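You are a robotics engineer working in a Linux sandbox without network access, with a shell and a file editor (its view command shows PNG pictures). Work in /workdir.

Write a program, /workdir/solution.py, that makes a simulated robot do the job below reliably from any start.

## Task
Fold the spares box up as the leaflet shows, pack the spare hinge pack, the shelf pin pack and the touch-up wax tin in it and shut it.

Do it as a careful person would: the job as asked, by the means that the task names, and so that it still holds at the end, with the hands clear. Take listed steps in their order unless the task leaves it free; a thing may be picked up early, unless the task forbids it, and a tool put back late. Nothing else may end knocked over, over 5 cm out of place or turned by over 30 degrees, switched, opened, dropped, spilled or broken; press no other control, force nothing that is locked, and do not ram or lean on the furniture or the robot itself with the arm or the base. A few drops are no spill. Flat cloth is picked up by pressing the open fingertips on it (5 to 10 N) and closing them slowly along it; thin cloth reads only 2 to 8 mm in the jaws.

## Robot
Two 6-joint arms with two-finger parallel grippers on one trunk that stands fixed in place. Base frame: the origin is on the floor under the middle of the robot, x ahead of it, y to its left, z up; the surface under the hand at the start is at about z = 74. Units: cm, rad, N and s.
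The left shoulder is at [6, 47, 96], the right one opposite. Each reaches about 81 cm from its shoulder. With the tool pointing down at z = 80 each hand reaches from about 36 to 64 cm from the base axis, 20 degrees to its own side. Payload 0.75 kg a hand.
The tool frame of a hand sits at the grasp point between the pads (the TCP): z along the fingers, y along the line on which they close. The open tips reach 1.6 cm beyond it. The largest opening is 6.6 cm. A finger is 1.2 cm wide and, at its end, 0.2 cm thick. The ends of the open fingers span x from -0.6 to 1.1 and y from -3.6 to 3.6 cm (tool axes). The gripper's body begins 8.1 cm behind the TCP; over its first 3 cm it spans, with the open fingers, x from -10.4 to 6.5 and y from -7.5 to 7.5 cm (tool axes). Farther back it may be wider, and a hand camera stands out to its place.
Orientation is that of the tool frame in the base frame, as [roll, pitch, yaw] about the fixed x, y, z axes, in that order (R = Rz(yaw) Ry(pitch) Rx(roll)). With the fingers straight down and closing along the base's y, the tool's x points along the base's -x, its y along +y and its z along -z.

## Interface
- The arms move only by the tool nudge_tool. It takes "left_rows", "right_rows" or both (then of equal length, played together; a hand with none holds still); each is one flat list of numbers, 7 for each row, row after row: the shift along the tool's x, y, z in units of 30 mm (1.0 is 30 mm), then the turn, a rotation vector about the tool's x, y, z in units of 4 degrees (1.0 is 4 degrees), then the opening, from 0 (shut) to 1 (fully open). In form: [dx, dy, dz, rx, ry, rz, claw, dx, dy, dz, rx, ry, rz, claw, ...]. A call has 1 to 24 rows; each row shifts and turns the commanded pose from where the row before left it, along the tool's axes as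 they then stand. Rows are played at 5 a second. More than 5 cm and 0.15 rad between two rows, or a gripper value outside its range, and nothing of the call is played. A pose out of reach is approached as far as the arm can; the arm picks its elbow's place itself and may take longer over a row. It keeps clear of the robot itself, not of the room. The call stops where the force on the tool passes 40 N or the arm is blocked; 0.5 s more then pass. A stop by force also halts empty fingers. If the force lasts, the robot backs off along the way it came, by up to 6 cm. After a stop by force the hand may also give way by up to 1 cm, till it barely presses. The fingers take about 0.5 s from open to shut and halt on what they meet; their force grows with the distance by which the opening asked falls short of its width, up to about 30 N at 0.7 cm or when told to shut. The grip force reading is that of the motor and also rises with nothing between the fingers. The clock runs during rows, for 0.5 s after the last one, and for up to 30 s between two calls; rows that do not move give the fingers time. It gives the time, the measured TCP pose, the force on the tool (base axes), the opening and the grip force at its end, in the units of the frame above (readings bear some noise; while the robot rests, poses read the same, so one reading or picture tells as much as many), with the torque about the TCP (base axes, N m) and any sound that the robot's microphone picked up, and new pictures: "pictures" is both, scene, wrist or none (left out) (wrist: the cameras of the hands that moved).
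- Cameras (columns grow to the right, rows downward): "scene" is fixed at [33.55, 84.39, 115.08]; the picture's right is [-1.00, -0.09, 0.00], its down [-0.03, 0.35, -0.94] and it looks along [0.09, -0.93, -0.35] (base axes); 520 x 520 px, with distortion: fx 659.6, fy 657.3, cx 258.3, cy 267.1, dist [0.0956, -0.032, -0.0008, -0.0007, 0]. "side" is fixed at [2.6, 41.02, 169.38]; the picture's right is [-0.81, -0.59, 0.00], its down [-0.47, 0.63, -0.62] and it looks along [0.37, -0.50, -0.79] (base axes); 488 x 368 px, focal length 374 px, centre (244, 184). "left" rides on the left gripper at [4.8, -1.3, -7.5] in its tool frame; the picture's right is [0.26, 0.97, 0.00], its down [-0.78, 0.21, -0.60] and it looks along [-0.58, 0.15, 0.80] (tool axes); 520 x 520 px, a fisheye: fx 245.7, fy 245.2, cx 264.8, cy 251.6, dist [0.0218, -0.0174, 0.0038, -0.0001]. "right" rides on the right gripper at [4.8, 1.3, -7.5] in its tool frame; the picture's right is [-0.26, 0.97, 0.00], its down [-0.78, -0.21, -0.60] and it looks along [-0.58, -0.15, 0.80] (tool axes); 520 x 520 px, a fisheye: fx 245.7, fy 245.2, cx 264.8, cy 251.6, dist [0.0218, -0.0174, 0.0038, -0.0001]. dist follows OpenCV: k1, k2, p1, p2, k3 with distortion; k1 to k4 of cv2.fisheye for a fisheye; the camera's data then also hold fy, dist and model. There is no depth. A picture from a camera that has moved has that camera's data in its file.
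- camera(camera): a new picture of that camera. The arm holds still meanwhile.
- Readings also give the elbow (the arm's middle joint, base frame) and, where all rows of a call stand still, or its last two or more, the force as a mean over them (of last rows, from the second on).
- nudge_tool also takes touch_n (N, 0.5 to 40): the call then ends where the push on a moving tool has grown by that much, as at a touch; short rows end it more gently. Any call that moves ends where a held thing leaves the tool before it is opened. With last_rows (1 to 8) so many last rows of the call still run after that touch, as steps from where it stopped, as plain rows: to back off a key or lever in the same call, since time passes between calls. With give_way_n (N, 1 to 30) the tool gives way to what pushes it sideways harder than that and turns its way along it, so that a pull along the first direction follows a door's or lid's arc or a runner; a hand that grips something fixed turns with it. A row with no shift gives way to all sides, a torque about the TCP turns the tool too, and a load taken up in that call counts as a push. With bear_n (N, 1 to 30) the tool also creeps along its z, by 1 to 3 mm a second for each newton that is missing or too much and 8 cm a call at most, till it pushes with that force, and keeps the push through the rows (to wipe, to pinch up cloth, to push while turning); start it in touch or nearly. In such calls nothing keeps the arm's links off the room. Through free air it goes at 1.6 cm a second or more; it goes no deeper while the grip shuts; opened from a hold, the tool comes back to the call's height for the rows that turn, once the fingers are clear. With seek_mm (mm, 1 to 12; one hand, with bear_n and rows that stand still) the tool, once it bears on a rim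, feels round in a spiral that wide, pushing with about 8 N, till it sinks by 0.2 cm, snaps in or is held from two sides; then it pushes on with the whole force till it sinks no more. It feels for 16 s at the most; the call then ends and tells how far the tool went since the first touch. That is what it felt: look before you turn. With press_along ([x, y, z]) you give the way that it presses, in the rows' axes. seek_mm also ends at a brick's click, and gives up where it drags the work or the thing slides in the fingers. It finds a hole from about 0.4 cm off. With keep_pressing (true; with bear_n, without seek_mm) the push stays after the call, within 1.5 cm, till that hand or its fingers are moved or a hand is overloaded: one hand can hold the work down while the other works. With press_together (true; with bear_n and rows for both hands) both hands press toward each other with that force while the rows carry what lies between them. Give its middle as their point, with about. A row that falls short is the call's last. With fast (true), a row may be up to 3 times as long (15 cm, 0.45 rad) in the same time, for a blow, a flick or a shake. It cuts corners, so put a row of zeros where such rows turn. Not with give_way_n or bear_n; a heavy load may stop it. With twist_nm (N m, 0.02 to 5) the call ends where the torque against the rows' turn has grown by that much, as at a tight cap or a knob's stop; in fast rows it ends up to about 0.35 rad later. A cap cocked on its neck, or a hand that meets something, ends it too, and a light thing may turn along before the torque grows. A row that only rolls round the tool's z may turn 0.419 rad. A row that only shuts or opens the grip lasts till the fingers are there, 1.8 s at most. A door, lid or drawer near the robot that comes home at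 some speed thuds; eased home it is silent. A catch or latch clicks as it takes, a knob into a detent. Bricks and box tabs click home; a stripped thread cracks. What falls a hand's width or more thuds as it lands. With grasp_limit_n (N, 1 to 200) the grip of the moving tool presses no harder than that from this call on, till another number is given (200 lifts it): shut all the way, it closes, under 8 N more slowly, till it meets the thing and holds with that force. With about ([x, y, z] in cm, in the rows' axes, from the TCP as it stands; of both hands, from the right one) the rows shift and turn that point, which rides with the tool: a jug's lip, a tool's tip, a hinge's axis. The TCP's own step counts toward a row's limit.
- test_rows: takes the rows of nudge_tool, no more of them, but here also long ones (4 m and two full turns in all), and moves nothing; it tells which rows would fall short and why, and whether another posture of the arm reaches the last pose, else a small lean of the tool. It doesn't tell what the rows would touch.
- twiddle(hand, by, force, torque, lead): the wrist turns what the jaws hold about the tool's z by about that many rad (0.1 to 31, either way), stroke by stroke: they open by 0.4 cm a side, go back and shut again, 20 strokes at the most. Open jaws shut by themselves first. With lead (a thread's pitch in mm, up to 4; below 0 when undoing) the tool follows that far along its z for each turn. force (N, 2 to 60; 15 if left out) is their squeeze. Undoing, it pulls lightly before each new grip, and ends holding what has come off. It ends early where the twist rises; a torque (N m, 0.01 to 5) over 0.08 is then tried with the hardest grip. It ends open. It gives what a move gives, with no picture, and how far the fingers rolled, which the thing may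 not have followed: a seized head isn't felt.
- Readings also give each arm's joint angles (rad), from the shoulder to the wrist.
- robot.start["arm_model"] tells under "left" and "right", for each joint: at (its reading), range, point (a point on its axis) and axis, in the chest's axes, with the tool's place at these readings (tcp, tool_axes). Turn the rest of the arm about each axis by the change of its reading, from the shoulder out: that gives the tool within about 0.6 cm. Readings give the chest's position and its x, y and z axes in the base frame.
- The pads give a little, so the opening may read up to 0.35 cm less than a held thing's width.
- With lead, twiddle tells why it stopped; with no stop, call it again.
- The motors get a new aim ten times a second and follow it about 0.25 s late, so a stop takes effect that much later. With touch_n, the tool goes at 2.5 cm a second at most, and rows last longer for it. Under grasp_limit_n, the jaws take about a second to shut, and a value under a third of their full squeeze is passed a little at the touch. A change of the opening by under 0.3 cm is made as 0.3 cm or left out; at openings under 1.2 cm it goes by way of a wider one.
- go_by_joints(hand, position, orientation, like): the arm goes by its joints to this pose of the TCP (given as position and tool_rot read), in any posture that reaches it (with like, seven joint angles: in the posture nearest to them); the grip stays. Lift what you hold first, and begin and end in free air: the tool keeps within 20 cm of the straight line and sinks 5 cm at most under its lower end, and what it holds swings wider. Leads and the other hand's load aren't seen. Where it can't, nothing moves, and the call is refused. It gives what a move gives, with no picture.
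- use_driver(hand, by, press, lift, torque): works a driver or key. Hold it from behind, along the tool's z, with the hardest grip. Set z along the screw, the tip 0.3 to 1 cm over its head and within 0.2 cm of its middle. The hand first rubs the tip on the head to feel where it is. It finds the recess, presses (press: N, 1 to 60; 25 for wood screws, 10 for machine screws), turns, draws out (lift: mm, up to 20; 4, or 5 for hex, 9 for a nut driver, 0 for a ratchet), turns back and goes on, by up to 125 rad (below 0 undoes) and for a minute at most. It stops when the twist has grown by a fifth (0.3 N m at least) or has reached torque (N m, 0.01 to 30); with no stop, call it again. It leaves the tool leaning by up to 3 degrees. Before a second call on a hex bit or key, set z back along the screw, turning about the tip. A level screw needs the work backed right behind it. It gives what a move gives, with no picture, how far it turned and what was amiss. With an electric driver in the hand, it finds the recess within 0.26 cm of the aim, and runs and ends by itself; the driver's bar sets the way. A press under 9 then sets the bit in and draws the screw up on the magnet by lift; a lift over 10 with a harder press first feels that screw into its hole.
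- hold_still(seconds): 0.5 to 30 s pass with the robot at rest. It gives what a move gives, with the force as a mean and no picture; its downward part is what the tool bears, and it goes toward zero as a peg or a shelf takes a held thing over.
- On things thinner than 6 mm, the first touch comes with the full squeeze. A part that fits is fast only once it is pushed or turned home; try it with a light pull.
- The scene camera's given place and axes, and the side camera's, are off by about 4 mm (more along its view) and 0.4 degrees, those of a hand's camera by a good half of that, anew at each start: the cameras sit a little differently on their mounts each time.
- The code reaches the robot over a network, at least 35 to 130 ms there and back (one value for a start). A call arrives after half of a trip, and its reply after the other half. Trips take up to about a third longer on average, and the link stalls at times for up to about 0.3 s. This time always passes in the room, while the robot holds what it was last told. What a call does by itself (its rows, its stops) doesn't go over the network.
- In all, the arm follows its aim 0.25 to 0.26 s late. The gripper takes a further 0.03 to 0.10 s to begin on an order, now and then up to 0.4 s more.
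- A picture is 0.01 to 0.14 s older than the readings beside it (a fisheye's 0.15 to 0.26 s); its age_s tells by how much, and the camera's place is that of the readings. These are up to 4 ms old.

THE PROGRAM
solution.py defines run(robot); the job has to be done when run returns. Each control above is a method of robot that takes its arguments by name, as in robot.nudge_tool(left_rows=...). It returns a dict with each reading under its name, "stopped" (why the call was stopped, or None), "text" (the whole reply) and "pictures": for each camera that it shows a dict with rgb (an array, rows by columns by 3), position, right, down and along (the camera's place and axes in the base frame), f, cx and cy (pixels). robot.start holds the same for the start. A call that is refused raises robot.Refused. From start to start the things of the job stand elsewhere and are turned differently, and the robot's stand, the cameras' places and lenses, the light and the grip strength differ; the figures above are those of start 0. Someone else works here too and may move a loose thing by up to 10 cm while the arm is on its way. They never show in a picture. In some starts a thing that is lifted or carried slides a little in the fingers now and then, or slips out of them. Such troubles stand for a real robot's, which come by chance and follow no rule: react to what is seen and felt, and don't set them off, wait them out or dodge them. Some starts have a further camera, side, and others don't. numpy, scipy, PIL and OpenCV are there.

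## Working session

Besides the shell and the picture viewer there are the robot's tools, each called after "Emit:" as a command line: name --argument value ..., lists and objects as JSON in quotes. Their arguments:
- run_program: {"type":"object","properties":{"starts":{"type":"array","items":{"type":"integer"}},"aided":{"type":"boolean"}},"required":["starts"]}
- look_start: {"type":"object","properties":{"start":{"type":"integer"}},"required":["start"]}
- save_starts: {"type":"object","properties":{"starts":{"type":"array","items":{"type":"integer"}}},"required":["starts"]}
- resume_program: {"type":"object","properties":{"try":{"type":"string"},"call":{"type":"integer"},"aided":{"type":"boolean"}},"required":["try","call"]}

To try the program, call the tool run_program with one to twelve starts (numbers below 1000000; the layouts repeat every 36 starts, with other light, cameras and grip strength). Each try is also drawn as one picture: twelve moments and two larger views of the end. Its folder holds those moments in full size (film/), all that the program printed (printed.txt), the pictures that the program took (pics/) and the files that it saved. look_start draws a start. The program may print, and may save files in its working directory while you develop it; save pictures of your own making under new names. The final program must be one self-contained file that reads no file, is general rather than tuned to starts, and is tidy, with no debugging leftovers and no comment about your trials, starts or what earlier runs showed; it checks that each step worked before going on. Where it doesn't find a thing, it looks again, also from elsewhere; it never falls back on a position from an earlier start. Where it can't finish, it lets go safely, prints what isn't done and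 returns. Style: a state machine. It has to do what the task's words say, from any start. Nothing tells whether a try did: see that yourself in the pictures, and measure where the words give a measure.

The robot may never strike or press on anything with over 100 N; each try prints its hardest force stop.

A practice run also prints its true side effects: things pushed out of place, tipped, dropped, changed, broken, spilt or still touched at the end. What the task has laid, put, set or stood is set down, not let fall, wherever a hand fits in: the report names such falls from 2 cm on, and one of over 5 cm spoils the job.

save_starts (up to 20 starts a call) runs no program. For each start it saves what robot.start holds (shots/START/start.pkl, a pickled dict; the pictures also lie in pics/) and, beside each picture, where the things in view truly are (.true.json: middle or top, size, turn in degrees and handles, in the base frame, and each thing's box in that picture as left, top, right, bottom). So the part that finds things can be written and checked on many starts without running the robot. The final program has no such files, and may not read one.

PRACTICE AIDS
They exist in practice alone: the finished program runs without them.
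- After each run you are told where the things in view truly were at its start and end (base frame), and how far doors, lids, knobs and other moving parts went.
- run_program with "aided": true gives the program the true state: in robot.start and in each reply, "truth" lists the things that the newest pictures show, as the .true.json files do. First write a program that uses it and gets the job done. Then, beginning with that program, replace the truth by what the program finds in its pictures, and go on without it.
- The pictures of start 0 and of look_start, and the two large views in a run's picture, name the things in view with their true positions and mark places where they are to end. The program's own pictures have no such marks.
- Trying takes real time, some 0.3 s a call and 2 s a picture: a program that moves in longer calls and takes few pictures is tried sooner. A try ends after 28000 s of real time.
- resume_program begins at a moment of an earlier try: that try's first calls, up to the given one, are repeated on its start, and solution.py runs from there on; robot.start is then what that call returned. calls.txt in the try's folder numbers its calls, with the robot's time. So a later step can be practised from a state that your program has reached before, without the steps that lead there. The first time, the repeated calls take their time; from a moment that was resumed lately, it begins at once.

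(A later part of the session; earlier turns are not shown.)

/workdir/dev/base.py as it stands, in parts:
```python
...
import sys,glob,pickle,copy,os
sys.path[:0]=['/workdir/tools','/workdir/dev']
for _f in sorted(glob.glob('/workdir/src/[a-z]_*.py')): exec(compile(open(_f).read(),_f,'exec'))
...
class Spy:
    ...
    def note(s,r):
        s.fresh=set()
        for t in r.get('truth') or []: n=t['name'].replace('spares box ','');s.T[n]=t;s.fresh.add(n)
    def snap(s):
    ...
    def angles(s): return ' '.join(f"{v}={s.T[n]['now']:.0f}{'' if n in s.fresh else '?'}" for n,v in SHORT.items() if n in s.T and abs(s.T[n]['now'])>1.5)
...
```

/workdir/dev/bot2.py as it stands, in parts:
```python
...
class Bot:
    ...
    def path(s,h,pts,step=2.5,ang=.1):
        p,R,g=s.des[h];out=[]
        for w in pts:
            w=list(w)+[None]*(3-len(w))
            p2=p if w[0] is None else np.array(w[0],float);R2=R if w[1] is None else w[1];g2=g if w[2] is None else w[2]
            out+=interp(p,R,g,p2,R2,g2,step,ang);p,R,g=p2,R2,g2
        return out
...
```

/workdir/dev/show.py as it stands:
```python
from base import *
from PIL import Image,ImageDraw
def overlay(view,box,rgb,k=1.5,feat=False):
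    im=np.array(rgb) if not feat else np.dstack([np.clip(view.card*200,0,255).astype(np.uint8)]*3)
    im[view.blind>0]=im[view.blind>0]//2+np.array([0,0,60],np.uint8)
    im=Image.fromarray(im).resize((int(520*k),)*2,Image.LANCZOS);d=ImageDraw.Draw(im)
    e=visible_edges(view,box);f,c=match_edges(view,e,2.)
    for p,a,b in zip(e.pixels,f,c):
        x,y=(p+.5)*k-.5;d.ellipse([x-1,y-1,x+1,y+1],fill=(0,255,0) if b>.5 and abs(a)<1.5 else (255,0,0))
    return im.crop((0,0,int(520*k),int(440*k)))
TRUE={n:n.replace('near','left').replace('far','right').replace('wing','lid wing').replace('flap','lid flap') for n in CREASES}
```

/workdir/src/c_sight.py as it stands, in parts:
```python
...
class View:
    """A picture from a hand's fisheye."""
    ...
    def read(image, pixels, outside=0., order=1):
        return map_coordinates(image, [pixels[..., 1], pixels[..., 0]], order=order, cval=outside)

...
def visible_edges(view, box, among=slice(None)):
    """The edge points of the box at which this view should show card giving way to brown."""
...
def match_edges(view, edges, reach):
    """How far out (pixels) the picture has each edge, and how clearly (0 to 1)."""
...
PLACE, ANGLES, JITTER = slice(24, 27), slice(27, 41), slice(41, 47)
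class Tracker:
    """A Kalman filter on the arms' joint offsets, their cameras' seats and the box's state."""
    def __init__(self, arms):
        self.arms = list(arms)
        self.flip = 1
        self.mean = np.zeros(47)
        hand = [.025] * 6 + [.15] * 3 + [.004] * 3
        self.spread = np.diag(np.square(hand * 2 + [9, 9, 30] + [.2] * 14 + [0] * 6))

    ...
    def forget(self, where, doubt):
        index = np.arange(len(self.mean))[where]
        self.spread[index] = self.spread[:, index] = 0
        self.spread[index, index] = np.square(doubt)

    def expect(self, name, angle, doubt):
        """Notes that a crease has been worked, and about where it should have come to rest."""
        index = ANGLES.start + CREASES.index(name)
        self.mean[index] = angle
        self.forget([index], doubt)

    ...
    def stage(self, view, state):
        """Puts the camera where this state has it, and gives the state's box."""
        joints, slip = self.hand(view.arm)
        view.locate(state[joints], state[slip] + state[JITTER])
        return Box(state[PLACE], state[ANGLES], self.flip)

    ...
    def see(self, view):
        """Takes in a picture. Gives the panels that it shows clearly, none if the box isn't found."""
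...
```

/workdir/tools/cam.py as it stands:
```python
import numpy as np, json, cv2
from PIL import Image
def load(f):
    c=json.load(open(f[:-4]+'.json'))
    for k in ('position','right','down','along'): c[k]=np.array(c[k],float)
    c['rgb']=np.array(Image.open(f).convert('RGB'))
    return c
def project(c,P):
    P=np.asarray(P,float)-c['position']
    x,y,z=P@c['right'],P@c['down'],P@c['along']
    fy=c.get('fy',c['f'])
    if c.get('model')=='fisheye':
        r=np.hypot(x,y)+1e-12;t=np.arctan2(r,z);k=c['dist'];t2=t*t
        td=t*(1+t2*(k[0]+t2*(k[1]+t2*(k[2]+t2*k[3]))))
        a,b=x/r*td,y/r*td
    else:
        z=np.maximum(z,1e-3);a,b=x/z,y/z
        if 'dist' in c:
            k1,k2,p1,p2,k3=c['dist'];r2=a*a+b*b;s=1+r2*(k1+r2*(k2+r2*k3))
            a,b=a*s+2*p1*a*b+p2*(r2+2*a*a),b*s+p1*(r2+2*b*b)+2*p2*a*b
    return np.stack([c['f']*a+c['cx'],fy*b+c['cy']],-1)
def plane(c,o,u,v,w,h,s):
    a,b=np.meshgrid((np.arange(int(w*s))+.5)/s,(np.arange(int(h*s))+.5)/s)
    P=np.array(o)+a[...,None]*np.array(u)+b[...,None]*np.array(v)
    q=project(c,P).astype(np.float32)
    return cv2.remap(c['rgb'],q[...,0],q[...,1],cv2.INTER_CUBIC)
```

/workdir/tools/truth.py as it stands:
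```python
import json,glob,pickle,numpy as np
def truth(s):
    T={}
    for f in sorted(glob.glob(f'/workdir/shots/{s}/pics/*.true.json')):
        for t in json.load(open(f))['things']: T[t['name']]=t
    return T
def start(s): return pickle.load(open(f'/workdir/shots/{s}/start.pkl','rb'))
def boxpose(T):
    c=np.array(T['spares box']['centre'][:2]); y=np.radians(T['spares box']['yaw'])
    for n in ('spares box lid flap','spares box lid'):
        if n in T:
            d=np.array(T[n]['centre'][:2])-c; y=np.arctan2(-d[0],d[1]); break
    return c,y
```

```bash
cd /workdir; sed -i 's/hand = \[.025\] \* 6 + /hand = [.012, .015, .02, .045, .05, .05] + /' src/c_sight.py; cat > /tmp/geo.py <<'E'
import sys,time;sys.path[:0]=['/workdir/dev','/workdir/tools']
from show import *
import base
from cam import load
import truth,collections
R=collections.defaultdict(list);J=[]
for start in(35,32):
  D=[d for d in pickle.load(open('/workdir/v/D.pkl','rb')) if f'start{start}' in d['f']]
  st=truth.start(start);arms={n:Arm(n,st) for n in('left','right')};T=Tracker(arms.values());tones={}
  for k,d in enumerate(D):
    pic=load(d['f']);arm=arms['left' if 'left' in d['f'] else 'right'];arm.read(d['r'])
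    v=View(arm,pic,tones.get(arm.name));tones[arm.name]=v.tones
    tr=np.array([d['T'].get(TRUE[n],{'now':0})['now'] for n in CREASES]);b=d['T']['spares box'];pl=np.array([*b['centre'][:2],b['yaw']])
    for n,a in zip(CREASES,tr):T.expect(n,a,.15)
    T.mean[PLACE]=pl;T.forget(PLACE,[.05,.05,.4]);seen=T.see(v)
    if T.quality<.7 or b['tilt']:print('low',k,d['f'][14:17],round(T.quality,2),end='; ');continue
    J.append((d['f'][14:17],arm.name[0],np.degrees(arm.angles).round(),T.mean[JITTER]*[1,1,1,57,57,57],T.mean[PLACE]-pl))
    box=T.stage(v,T.mean)
    for pk in range(15):
        idx=np.nonzero(SHAPE.panel==pk)[0];keys=np.round(np.c_[np.abs(SHAPE.outs[idx,0]),SHAPE.outs[idx,1],SHAPE.cut[idx],(SHAPE.points[idx]*SHAPE.outs[idx]).sum(1)],2)
        for key in np.unique(keys,axis=0):
            ii=idx[(keys==key).all(1)];e=visible_edges(v,box,ii)
            if len(e.points)<2:continue
            f,c=match_edges(v,e,4.);out=box.turns[pk]@SHAPE.outs[ii[0]];g=e.pull@out
            a=box.angles.get(NAMES[pk],0)
            for x,y,z in zip(f,c,g):
                if y>.6 and z>7:R[(NAMES[pk].replace('near ','').replace('far ',''),*key)].append(x/z)
  print(start,T.mean[:24].reshape(2,12)*([1000]*6+[1]*3+[1000]*3))
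for k,r in sorted(R.items()):
    if len(r)>25 and abs(np.median(r))>.035:print(k[0],*k[1:],len(r),'%.2f %.2f'%(np.median(r),np.std(r)))
print('jit',np.std([j[3] for j in J],axis=0),np.std([j[4] for j in J],axis=0))
for j in J:
    if np.abs(j[3][:3]).max()>.13 or np.abs(j[3][3:]).max()>.3:print(*j)
E
python3 /tmp/geo.py
```

```text
low 18 024 0.68; low 19 024 0.67; low 21 024 0.67; low 22 024 0.51; low 23 024 0.51; low 24 024 0.55; low 25 024 0.57; low 33 025 0.52; low 34 025 0.52; low 35 025 0.5; low 51 027 0.4; low 52 027 0.59; low 58 027 0.1; low 59 027 0.56; low 60 027 0.18; low 62 028 0.39; low 63 028 0.4; low 64 028 0.41; low 65 028 0.43; low 66 028 0.44; low 67 028 0.47; low 69 029 0.45; low 75 029 0.16; low 76 029 0.57; low 77 029 0.31; low 79 030 0.13; low 81 031 0.09; low 83 032 0.08; low 86 034 0.19; low 89 036 0.04; low 91 037 0.14; low 94 039 0.23; low 96 040 0.14; low 97 041 0.15; low 100 042 0.5; low 102 043 0.33; low 103 043 0.21; low 104 044 0.25; low 105 044 0.13; low 106 044 0.14; low 107 044 0.6; low 108 044 0.48; low 109 044 0.11; low 110 044 0.17; low 111 044 0.44; low 112 044 0.39; low 115 044 0.7; low 116 044 0.41; low 118 044 0.58; low 119 045 0.63; low 120 045 0.13; low 121 045 0.11; low 122 045 0.24; low 124 045 0.01; low 125 045 0.52; low 127 046 0.55; low 128 046 0.18; low 129 046 0.29; low 131 047 0.17; low 132 047 0.07; low 135 047 0.13; low 136 047 0.42; low 137 047 0.55; low 138 047 0.58; low 139 047 0.65; low 142 047 0.4; low 143 047 0.56; low 144 047 0.53; low 145 047 0.24; low 146 047 0.27; low 147 048 0.2; low 148 048 0.2; low 149 048 0.62; low 150 049 0.3; low 151 049 0.28; low 152 049 0.55; low 153 050 0.34; low 154 050 0.33; low 155 050 0.54; low 156 051 0.14; low 157 051 0.5; low 158 052 0.12; low 159 052 0.14; low 161 052 0.67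; 35 [[ -8.62 -14.    25.81 -28.01 -55.96  60.06  -0.25   0.07   0.24  -2.3   -7.67   0.6 ]
 [ -7.01  -7.33  14.09  49.28 -38.92  56.22   0.1    0.29  -0.17   4.49  -6.35  -0.07]]
low 21 021 0.55; low 22 021 0.41; low 23 021 0.49; low 24 021 0.13; low 25 021 0.66; low 26 021 0.59; 32 [[ -9.76 -10.09  15.18   3.18 -31.7  -31.89   0.08   0.02  -0.11  -0.31  -1.93  -0.34]
 [ -2.82   0.55   1.72  30.42 -34.43  63.12   0.12   0.36   0.06   2.33   0.29  -0.64]]
back ear 0.9 0.43 1.0 18.65 147 -0.04 0.05
flap 0.97 0.25 1.0 15.98 92 0.18 0.11
front ear 0.9 -0.43 1.0 18.65 173 -0.04 0.05
front wall 1.0 -0.0 1.0 9.65 151 0.15 0.02
inner wall 1.0 -0.0 1.0 9.2 107 0.14 0.07
lid 1.0 0.0 0.0 9.2 45 0.13 0.11
lid 1.0 0.0 1.0 9.2 40 0.04 0.13
wall top 0.0 1.0 0.0 -13.98 64 -0.06 0.06
jit [0.02 0.01 0.01 0.02 0.05 0.02] [0.02 0.02 0.37]
```

```bash
cd /workdir; ls -la src dev tools v 2>/dev/null | head -80
```

```text
dev:
total 84
drwxr-xr-x  3 agent agent  4096 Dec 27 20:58 .
drwxr-xr-x 10 agent agent  4096 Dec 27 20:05 ..
drwxr-xr-x  2 agent agent  4096 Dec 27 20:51 __pycache__
-rw-r--r--  1 agent agent  2353 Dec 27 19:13 base.py
-rw-r--r--  1 agent agent  3341 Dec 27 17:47 bot.py
-rw-r--r--  1 agent agent  6965 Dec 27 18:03 bot2.py
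-rw-r--r--  1 agent agent  1153 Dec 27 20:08 dry.py
-rw-r--r--  1 agent agent  6118 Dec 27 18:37 job1.py
-rw-r--r--  1 agent agent 25509 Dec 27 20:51 job2.py
-rw-r--r--  1 agent agent  1420 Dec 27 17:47 kin.py
-rw-r--r--  1 agent agent  1787 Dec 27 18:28 prim.py
-rw-r--r--  1 agent agent   724 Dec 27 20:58 show.py
-rw-r--r--  1 agent agent  2871 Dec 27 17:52 vis0.py

src:
total 48
drwxr-xr-x  2 agent agent  4096 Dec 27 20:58 .
drwxr-xr-x 10 agent agent  4096 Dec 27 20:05 ..
-rw-r--r--  1 agent agent 12577 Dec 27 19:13 a_arm.py
-rw-r--r--  1 agent agent  7438 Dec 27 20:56 b_box.py
-rw-r--r--  1 agent agent 14363 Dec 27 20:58 c_sight.py

tools:
total 56
drwxr-xr-x  3 agent agent 4096 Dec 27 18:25 .
drwxr-xr-x 10 agent agent 4096 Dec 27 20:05 ..
drwxr-xr-x  2 agent agent 4096 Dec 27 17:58 __pycache__
-rw-r--r--  1 agent agent 1103 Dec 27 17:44 cam.py
-rw-r--r--  1 agent agent  842 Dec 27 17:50 ident.py
-rw-r--r--  1 agent agent  779 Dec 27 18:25 lay.py
-rw-r--r--  1 agent agent  866 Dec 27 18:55 lg.py
-rw-r--r--  1 agent agent  756 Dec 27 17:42 mont.py
-rw-r--r--  1 agent agent 1474 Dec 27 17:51 t1.py
-rw-r--r--  1 agent agent  609 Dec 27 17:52 t2.py
-rw-r--r--  1 agent agent  881 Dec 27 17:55 t3.py
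-rw-r--r--  1 agent agent 1649 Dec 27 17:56 t4.py
-rw-r--r--  1 agent agent  953 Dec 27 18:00 t5.py
-rw-r--r--  1 agent agent  550 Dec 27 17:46 truth.py

v:
total 6952
drwxr-xr-x  2 agent agent    4096 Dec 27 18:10 .
drwxr-xr-x 10 agent agent    4096 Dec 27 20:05 ..
-rw-r--r--  1 agent agent 1714244 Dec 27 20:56 D.pkl
-rw-r--r--  1 agent agent  280451 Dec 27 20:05 a.png
-rw-r--r--  1 agent agent  104458 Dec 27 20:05 b.png
-rw-r--r--  1 agent agent    5495 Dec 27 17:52 fit.pkl
-rw-r--r--  1 agent agent 3152000 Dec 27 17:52 flat.npy
-rw-r--r--  1 agent agent 1842785 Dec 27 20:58 m.png
```

```bash
cd /workdir; cat src/a_arm.py src/b_box.py
```

```text
import re
from collections import namedtuple

import cv2
import numpy as np
from scipy.ndimage import map_coordinates
from scipy.spatial.transform import Rotation

X, Y, Z = np.eye(3)


class Fault(Exception):
    """A step has not gone as planned."""


def unit(v):
    return np.asarray(v, float) / np.linalg.norm(v)


def cos(degrees):
    return np.cos(np.radians(degrees))


def sin(degrees):
    return np.sin(np.radians(degrees))


def turn(vector):
    """The rotation matrix of a rotation vector (rad)."""
    return cv2.Rodrigues(np.asarray(vector, float))[0]


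def spin(axis, degrees):
    return turn(np.radians(degrees) * np.asarray(axis))


def turn_of(matrix):
    return Rotation.from_matrix(matrix).as_rotvec()


def span(first, last, step):
    """Even steps of at most `step` after `first`, up to and with `last`."""
    count = max(1, int(np.ceil(abs(last - first) / step)))
    return np.linspace(first, last, count + 1)[1:]


# ---------------------------------------------------------------------------------- arms

TIP = 1.6           # from the TCP to the fingertips
OPEN = 6.6          # widest opening
JOINTS = [0, 1, 3, 4, 5, 6]
SOFTNESS = np.array([.003, .002, .003, .008, .008, .01])    # rad per N m
STICTION = np.array([.002, .014, .008, .003, .003, .005])   # rad by which a joint trails

# p: the point between the fingertips, R: the tool's axes, w: the opening
Pose = namedtuple("Pose", "p R w")


def axes(fingers, camera):
    """Tool axes from the way the fingers point and the side that the camera is on."""
    z = unit(fingers)
    x = unit(camera - z * (z @ camera))
    return np.column_stack([x, np.cross(z, x), z])


def between(start, end, t):
    return Pose(start.p + t * (end.p - start.p), start.R @ turn(t * turn_of(start.R.T @ end.R)),
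                start.w + t * (end.w - start.w))


def strides(start, end, step, angle):
    """How many rows of at most `step` cm and `angle` degrees lie between two poses."""
    twist = np.degrees(np.linalg.norm(turn_of(start.R.T @ end.R)))
    return max(1, int(np.ceil(max(np.linalg.norm(end.p - start.p) / step, twist / angle) - 1e-6)))


def glide(start, poses, step=2.5, angle=6.):
    """Straight legs through the poses."""
    rows = []
    for end in poses:
        count = strides(start, end, step, angle)
        rows += [between(start, end, (k + 1) / count) for k in range(count)]
        start = end
    return rows


class Arm:
    """Kinematics of one arm, and the commands that make up for its sag and friction."""

    def __init__(self, name, reading):
        model = reading["arm_model"][name]
        points = np.array(model["point"])[JOINTS] + reading["chest position"]
        hinges = np.array(model["axis"])[JOINTS]
        up = np.sign(hinges[0, 2])
        self.name = name
        self.signs = np.array([up, 1, 1, up, 1, up])
        self.limits = np.array(model["range"])[JOINTS]
        self.shoulder = points[1]
        tcp = np.array(model["tcp"]) + reading["chest position"]
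        self.upper = np.linalg.norm(points[2] - points[1])
        self.fore = np.linalg.norm(points[4] - points[2])
        self.hand = np.linalg.norm(tcp - points[4]) + TIP
        rise = points[2] - points[1]
        self.crank = np.arctan2(rise @ np.cross(hinges[1], Z), rise[2]) - model["at"][1]
        self.offset = np.zeros(6)       # true joint angles less those that are read
        self.heading = np.zeros(6)      # the way each joint last moved
        self.load = np.zeros(3)         # the force that the hand is to exert
        self.borne = np.zeros(3)        # the force that it has been exerting
        self.trim = np.zeros(3)         # added to the aim where the hand has been found to lag
        self.read(reading)
        self.command = self.reported
        self.aim = self.pose
        self.meant = self.angles        # the joint angles last aimed at

    def read(self, reading):
        self.angles = np.array(reading[self.name + "_joint angles"])[JOINTS] * self.signs
        self.width = reading[self.name + "_grip_width"]
        self.squeeze = reading[self.name + "_grip_force"]
        R = Rotation.from_euler("xyz", reading[self.name + "_tool_rot"]).as_matrix()
        self.reported = Pose(reading[self.name + "_position"] + TIP * R[:, 2], R, self.width)

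    @property
    def pose(self):
        """Where the hand truly is."""
        return Pose(*self.forward(self.angles + self.offset)[:2], self.width)

    def forward(self, q):
        """Fingertip point, tool axes, and a point and the axis of every joint."""
        frames = [np.eye(3)]
        for axis, angle in zip((Z, Y, Y, Z, Y, Z), q):
            frames.append(frames[-1] @ turn(axis * angle))
        elbow = self.shoulder + frames[2] @ turn(Y * self.crank)[:, 2] * self.upper
        wrist = elbow + frames[3][:, 2] * self.fore
        points = np.array([self.shoulder, self.shoulder, elbow, wrist, wrist, wrist])
        hinges = np.array([f[:, k] for f, k in zip(frames, (2, 1, 1, 2, 1, 2))])
        return wrist + frames[6][:, 2] * self.hand, frames[6], points, hinges

    def inverse(self, pose):
        """Joint angles for a pose, elbow up, or None where it is out of reach."""
        x, y, z = pose.p - self.hand * pose.R[:, 2] - self.shoulder
        reach = np.sqrt(x * x + y * y + z * z)
        if not 20 < reach < self.upper + self.fore - .3:
            return None
        slant = np.arctan2(np.hypot(x, y), z)
        excess = (self.upper ** 2 - self.fore ** 2) / reach
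        upper = slant - np.arccos((reach + excess) / (2 * self.upper)) - self.crank
        fore = slant + np.arccos((reach - excess) / (2 * self.fore))
        waist = np.arctan2(y, x)
        R = (turn(Z * waist) @ turn(Y * fore)).T @ pose.R
        q = np.array([waist, upper, fore - upper, np.arctan2(R[1, 2], R[0, 2]),
                      np.arccos(np.clip(R[2, 2], -1, 1)), np.arctan2(R[2, 1], -R[2, 0])])
        read = (q - self.offset) * self.signs
        inside = (read > self.limits[:, 0] + .02) & (read < self.limits[:, 1] - .02)
        return q if inside.all() else None

    def solve(self, pose):
        q = self.inverse(pose)
        if q is None:
            raise Fault(f"the {self.name} hand can't reach {np.round(pose.p, 1)}")
        return q

    def sag(self, q, force):
        """How far the joints give under the arm's weight and a force that the hand exerts."""
        tip, R, points, hinges = self.forward(q)
        elbow, wrist = points[2], points[3]
        weights = ((1, .8, self.shoulder + .7 * (elbow - self.shoulder)),
                   (2, .32, elbow + (wrist - elbow) / 3),
                   (3, .41, wrist + (elbow - wrist) / 6),
                   (4, .12, wrist + 5 * R[:, 2]),
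                   (5, .7, tip - 14.1 * R[:, 2] - R[:, 0]))
        moment = np.cross(tip - points, -force)
        for last, mass, centre in weights:
            moment[:last + 1] += np.cross(centre - points[:last + 1], -9.81 * mass * Z)
        return SOFTNESS * (moment * hinges).sum(1) / 100

    def commands(self, path):
        """For each pose of the path, the command that brings the hand there."""
        angles = [self.solve(pose._replace(p=pose.p + self.trim)) for pose in path]
        result = []
        for k, (pose, q) in enumerate(zip(path, angles)):
            self.heading = np.clip(self.heading + (q - self.meant) / .002, -1, 1)
            self.meant = q
            force = self.borne + (self.load - self.borne) * min(1, (k + 1) / 3)
            asked = q - self.offset - self.sag(q, force) + STICTION * self.heading
            result.append(Pose(*self.forward(asked)[:2], pose.w))
        self.borne = self.load
        return result

    def rows(self, commands):
        """The commands as the flat list that nudge_tool takes."""
        numbers, last = [], self.command
        for pose in commands:
            shift = (pose.p - TIP * pose.R[:, 2]) - (last.p - TIP * last.R[:, 2])
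            numbers += [*(last.R.T @ shift / 3), *(np.degrees(turn_of(last.R.T @ pose.R)) / 4),
                        np.clip(pose.w / OPEN, 0, 1)]
            last = pose
        return [float(n) for n in numbers]

    def sweep(self, pose):
        """A path to the pose on which the joints turn evenly; it never sinks under its ends."""
        first, last = self.inverse(self.aim), self.solve(pose)
        if first is None:
            first = self.angles + self.offset
        path = []
        for t in span(0, 1, 1 / max(1, np.abs(last - first).max() / .02)):
            R = self.forward(first + t * (last - first))[1]
            p = self.aim.p + t * (pose.p - self.aim.p)
            step = Pose(p, R, self.aim.w + t * (pose.w - self.aim.w))
            if self.inverse(step) is None:
                step = step._replace(p=self.forward(first + t * (last - first))[0])
            path.append(step)
        thinned = [self.aim]
        for pose, following in zip(path, path[1:]):
            if (np.linalg.norm(following.p - thinned[-1].p) > 2.8
                    or np.linalg.norm(turn_of(thinned[-1].R.T @ following.R)) > .115):
                thinned.append(pose)
        return thinned[1:] + path[-1:]


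class Rig:
    """Plays paths on the robot and keeps the arms' readings."""

    def __init__(self, robot):
        self.robot = robot
        self.arms = {name: Arm(name, robot.start) for name in ("left", "right")}
        self.heard = ""

    def take(self, reply):
        for arm in self.arms.values():
            arm.read(reply)
        self.heard += reply["text"]

    def play(self, paths, rest=1, carrying=False, **options):
        """Plays a path for each of one or both arms, then `rest` rows at their ends.

        Card that slides out of the jaws ends a call; unless `carrying`, the paths then go on.
        """
        length = max(map(len, paths.values())) + rest
        keys = {arm: [arm.aim] + path + path[-1:] * (length - len(path))
                for arm, path in paths.items()}
        counts = [max(strides(*key[k:k + 2], 3, 6.7) for key in keys.values())
                  for k in range(length)]
        paths = {arm: [between(*key[k:k + 2], (i + 1) / count) for k, count in enumerate(counts)
                       for i in range(count)] for arm, key in keys.items()}
        for arm, path in paths.items():
            for pose in path:
                arm.solve(pose)
        commands = {arm: arm.commands(path) for arm, path in paths.items()}
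        first = 0
        while first < sum(counts):
            end = min(first + 24, sum(counts))
            rows = {arm.name + "_rows": arm.rows(commands[arm][first:end]) for arm in paths}
            reply = self.robot.nudge_tool(**rows, **options)
            for arm in paths:
                arm.command, arm.aim = commands[arm][end - 1], paths[arm][end - 1]
            self.take(reply)
            trouble = reply["stopped"] or "out of reach" in reply["text"] and "a hand fell short"
            if trouble:
                slid = re.search(r"row (\d+).*left the tool", trouble)
                for arm in paths:
                    arm.command = arm.reported._replace(w=arm.aim.w)
                if slid and not carrying:
                    end = first + int(slid[1]) - 1
                else:
                    for arm in paths:
                        arm.aim = arm.pose._replace(w=arm.aim.w)
                        arm.load = arm.borne = arm.trim = np.zeros(3)
                    raise Fault(trouble)
            first = end

    def go(self, arm, *poses, step=2.5, angle=6., **options):
        self.play({arm: glide(arm.aim, poses, step, angle)}, **options)

    def swing(self, arm, pose, **options):
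        self.play({arm: arm.sweep(pose)}, **options)

    def shift(self, arm, by, **options):
        self.go(arm, arm.aim._replace(p=arm.aim.p + by), **options)

    def grip(self, arm, width, rest=1, **options):
        self.play({arm: [arm.aim._replace(w=width)]}, rest=rest, **options)

    def bear(self, arm, force, **options):
        """Makes the hand exert this force where it is."""
        arm.load = np.asarray(force, float)
        self.play({arm: [arm.aim] * 3}, rest=0, **options)

    def settle(self, arm, ways=np.eye(3), within=.12):
        """Trims the aim till the hand is where it is meant to be, along the given ways."""
        ways = np.atleast_2d(ways)
        for _ in range(3):
            lag = ways @ (arm.aim.p - arm.pose.p)
            if np.linalg.norm(lag) < within:
                return
            arm.trim = arm.trim + np.clip(lag, -.8, .8) @ ways
            self.play({arm: [arm.aim]})


# ---------------------------------------------------------------------------------- the box

TABLE = 74.         # height of the table
CARD = .28          # thickness of the card


def mirrored(half):
    return half + [(-u, v) for u, v in reversed(half)]


def blank():
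    """Each panel of the flat blank: its parent, a point on its crease, its way out, its outline.

    u runs across the blank, away from the robot, and v along it, towards the lid.
    """
    panels = {
        "base": (None, (0, 0), (0, 0), mirrored([(9.65, -8.65), (9.65, 8.65)])),
        "front wall": ("base", (0, -8.65), (0, -1), mirrored([(9.65, -8.65), (9.65, -13.98)])),
        "wall top": ("front wall", (0, -13.98), (0, -1), mirrored([(9.2, -13.98), (9.2, -14.65)])),
        "inner wall": ("wall top", (0, -14.65), (0, -1), mirrored(
            [(9.2, -14.65), (9.2, -19.6), (7.1, -19.6), (6.9, -19.9), (3.75, -19.9), (3.55, -19.6)])),
        "back wall": ("base", (0, 8.65), (0, 1), mirrored([(9.65, 8.65), (9.65, 13.95)])),
        "lid": ("back wall", (0, 13.95), (0, 1), mirrored([(9.2, 13.95), (9.2, 30.27)])),
        "flap": ("lid", (0, 30.27), (0, 1), mirrored([(8.65, 30.27), (7.5, 34.7)])),
    }
    side = np.array([(9.65, -8.32), (14.98, -8.32), (14.98, 8.32), (9.65, 8.32)])
    ear = np.array([(9.95, 8.32), (14.8, 8.32), (14.8, 12.3), (13.85, 14.3), (9.95, 14.3)])
    wing = np.array([(9.2, 14.6), (10, 14.75), (11, 15.4), (12, 16.5), (13, 18.2), (13.7, 19.7),
                     (13.7, 27.75), (9.2, 29.7)])
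    for way, u in (("near", -1), ("far", 1)):
        panels[way + " side"] = "base", (9.65 * u, 0), (u, 0), side * (u, 1)
        panels[way + " wing"] = "lid", (9.2 * u, 23.5), (u, 0), wing * (u, 1)
        for end, v in (("front", -1), ("back", 1)):
            panels[f"{way} {end} ear"] = way + " side", (9.65 * u, 8.32 * v), (0, v), ear * (u, v)
    return {name: Panel(parent, np.array([*crease, CARD / 2]), np.array([*out, 0.]),
                        np.array(outline, float))
            for name, (parent, crease, out, outline) in panels.items()}


Panel = namedtuple("Panel", "parent crease out outline")
PANELS = blank()
NAMES = list(PANELS)
CREASES = NAMES[1:]


def lineage(name):
    return [name] + lineage(PANELS[name].parent) if name else []


# MOVES[i, k]: whether panel k goes along when panel i is folded
MOVES = np.array([[folded in lineage(name) for name in NAMES] for folded in NAMES])


class Shape:
    """Which panel lies where on the flat blank, and points along the panels' edges."""

    def __init__(self):
        self.labels = np.full((1201, 801), -1, np.int16)
        for k, panel in enumerate(PANELS.values()):
            corners = np.rint((panel.outline + (20, 22)) * 20).astype(np.int32)
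            cv2.fillPoly(self.labels, [corners], k)
        rim = []
        for k, panel in enumerate(PANELS.values()):
            for a, b in zip(panel.outline, np.roll(panel.outline, -1, 0)):
                count = int(np.linalg.norm(b - a) / .55)
                out = unit([b[1] - a[1], a[0] - b[0]])
                out *= np.sign(out @ (a - panel.outline.mean(0)))
                rim += [(k, *(a + (b - a) * (i + .5) / count), *out) for i in range(count)]
        rim = np.array(rim)
        self.panel = rim[:, 0].astype(int)
        self.points = np.column_stack([rim[:, 1:3], np.full(len(rim), CARD / 2)])
        self.outs = np.column_stack([rim[:, 3:], np.zeros(len(rim))])
        self.cut = self.label(self.points + .15 * self.outs) < 0
        grid = np.array([(u, v, CARD) for u in np.arange(-14, 15, 2) for v in np.arange(-19, 35, 2)])
        self.faces = grid[self.label(grid) >= 0]

    def label(self, points):
        column = np.clip(np.rint((points[..., 0] + 20) * 20), 0, 800).astype(int)
        row = np.clip(np.rint((points[..., 1] + 22) * 20), 0, 1200).astype(int)
        return self.labels[row, column]


SHAPE = Shape()


class Box:
    """The box at one moment: its place and the angles of its creases (degrees).

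    `flip` is 1 with the lid to the robot's left and -1 with it to the right; as the blank is
    symmetric, its axes are then mirrored and every step works unchanged with the other hand.
    """

    def __init__(self, place, angles, flip):
        self.place, self.flip = np.array(place, float), flip
        self.angles = dict(zip(CREASES, angles))
        self.origin = np.array([place[0], place[1], TABLE])
        self.R = spin(Z, place[2]) * [1, flip, 1]
        frames = {}
        for name, panel in PANELS.items():
            R, p = frames.get(panel.parent, (np.eye(3), np.zeros(3)))
            fold = spin(np.cross(panel.out, Z), self.angles.get(name, 0))
            frames[name] = R @ fold, p + R @ (panel.crease - fold @ panel.crease)
        self.turns = np.array([self.R @ R for R, _ in frames.values()])
        self.shifts = np.array([self.origin + self.R @ p for _, p in frames.values()])

    def __getitem__(self, name):
        return self.angles[name]

    def moved(self, place):
        return Box(place, self.angles.values(), self.flip)

    def at(self, u, v, z=0.):
        return self.origin + self.R @ [u, v, z]

    def way(self, u, v, z=0.):
        return self.R @ [u, v, z]

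    def local(self, points):
        return (points - self.origin) @ self.R

    def hand(self, u, v, z, camera, lean=0., w=0.):
        """A hand with its fingers down, leaning away from its camera's side by `lean`."""
        side = self.way(*camera)
        return Pose(self.at(u, v, z), axes(side * sin(lean) - Z * cos(lean), side), w)

    def folded(self, points):
        """Where points of the flat blank now are."""
        panel = SHAPE.label(points)
        return np.einsum("nij,nj->ni", self.turns[panel], points) + self.shifts[panel]

    def rim(self):
        """Where the edge points now are, their ways out of their panels, and the panels' normals."""
        turns = self.turns[SHAPE.panel]
        return (np.einsum("nij,nj->ni", turns, SHAPE.points) + self.shifts[SHAPE.panel],
                np.einsum("nij,nj->ni", turns, SHAPE.outs), turns[:, :, 2])

    def hits(self, eye, points):
        """For each panel and point, how far before the point the eye's ray meets that panel."""
        start = np.einsum("kji,kj->ki", self.turns, eye - self.shifts)
        rays = (points - eye) @ self.turns
        t = (CARD / 2 - start[:, 2:]) / (rays[..., 2] + 1e-9)
        met = SHAPE.label(start[:, None] + t[..., None] * rays) == np.arange(len(NAMES))[:, None]
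        return np.where(met & (t > 0), (1 - t) * np.linalg.norm(points - eye, axis=1), -np.inf)


class Section:
    """A crease seen end on: x runs out of the box and z up, from the table under the crease."""

    def __init__(self, box, name, camera, along=0.):
        panel = PANELS[name]
        self.out, self.camera = box.way(*panel.out), box.way(*camera)
        self.origin = box.at(*panel.crease[:2]) + along * self.camera
        self.length = ((panel.outline - panel.crease[:2]) @ panel.out[:2]).max()

    def way(self, angle):
        return self.out * cos(angle) + Z * sin(angle)

    def at(self, x, z):
        return self.origin + self.out * x + Z * z

    def hand(self, p, roll, w=0., finger=0):
        """A hand rolled inwards about the crease, with the middle (0), the inner (-1) or the
        outer (1) fingertip at p."""
        return Pose(p - finger * self.way(roll) * w / 2, axes(-self.way(roll + 90), self.camera), w)
```

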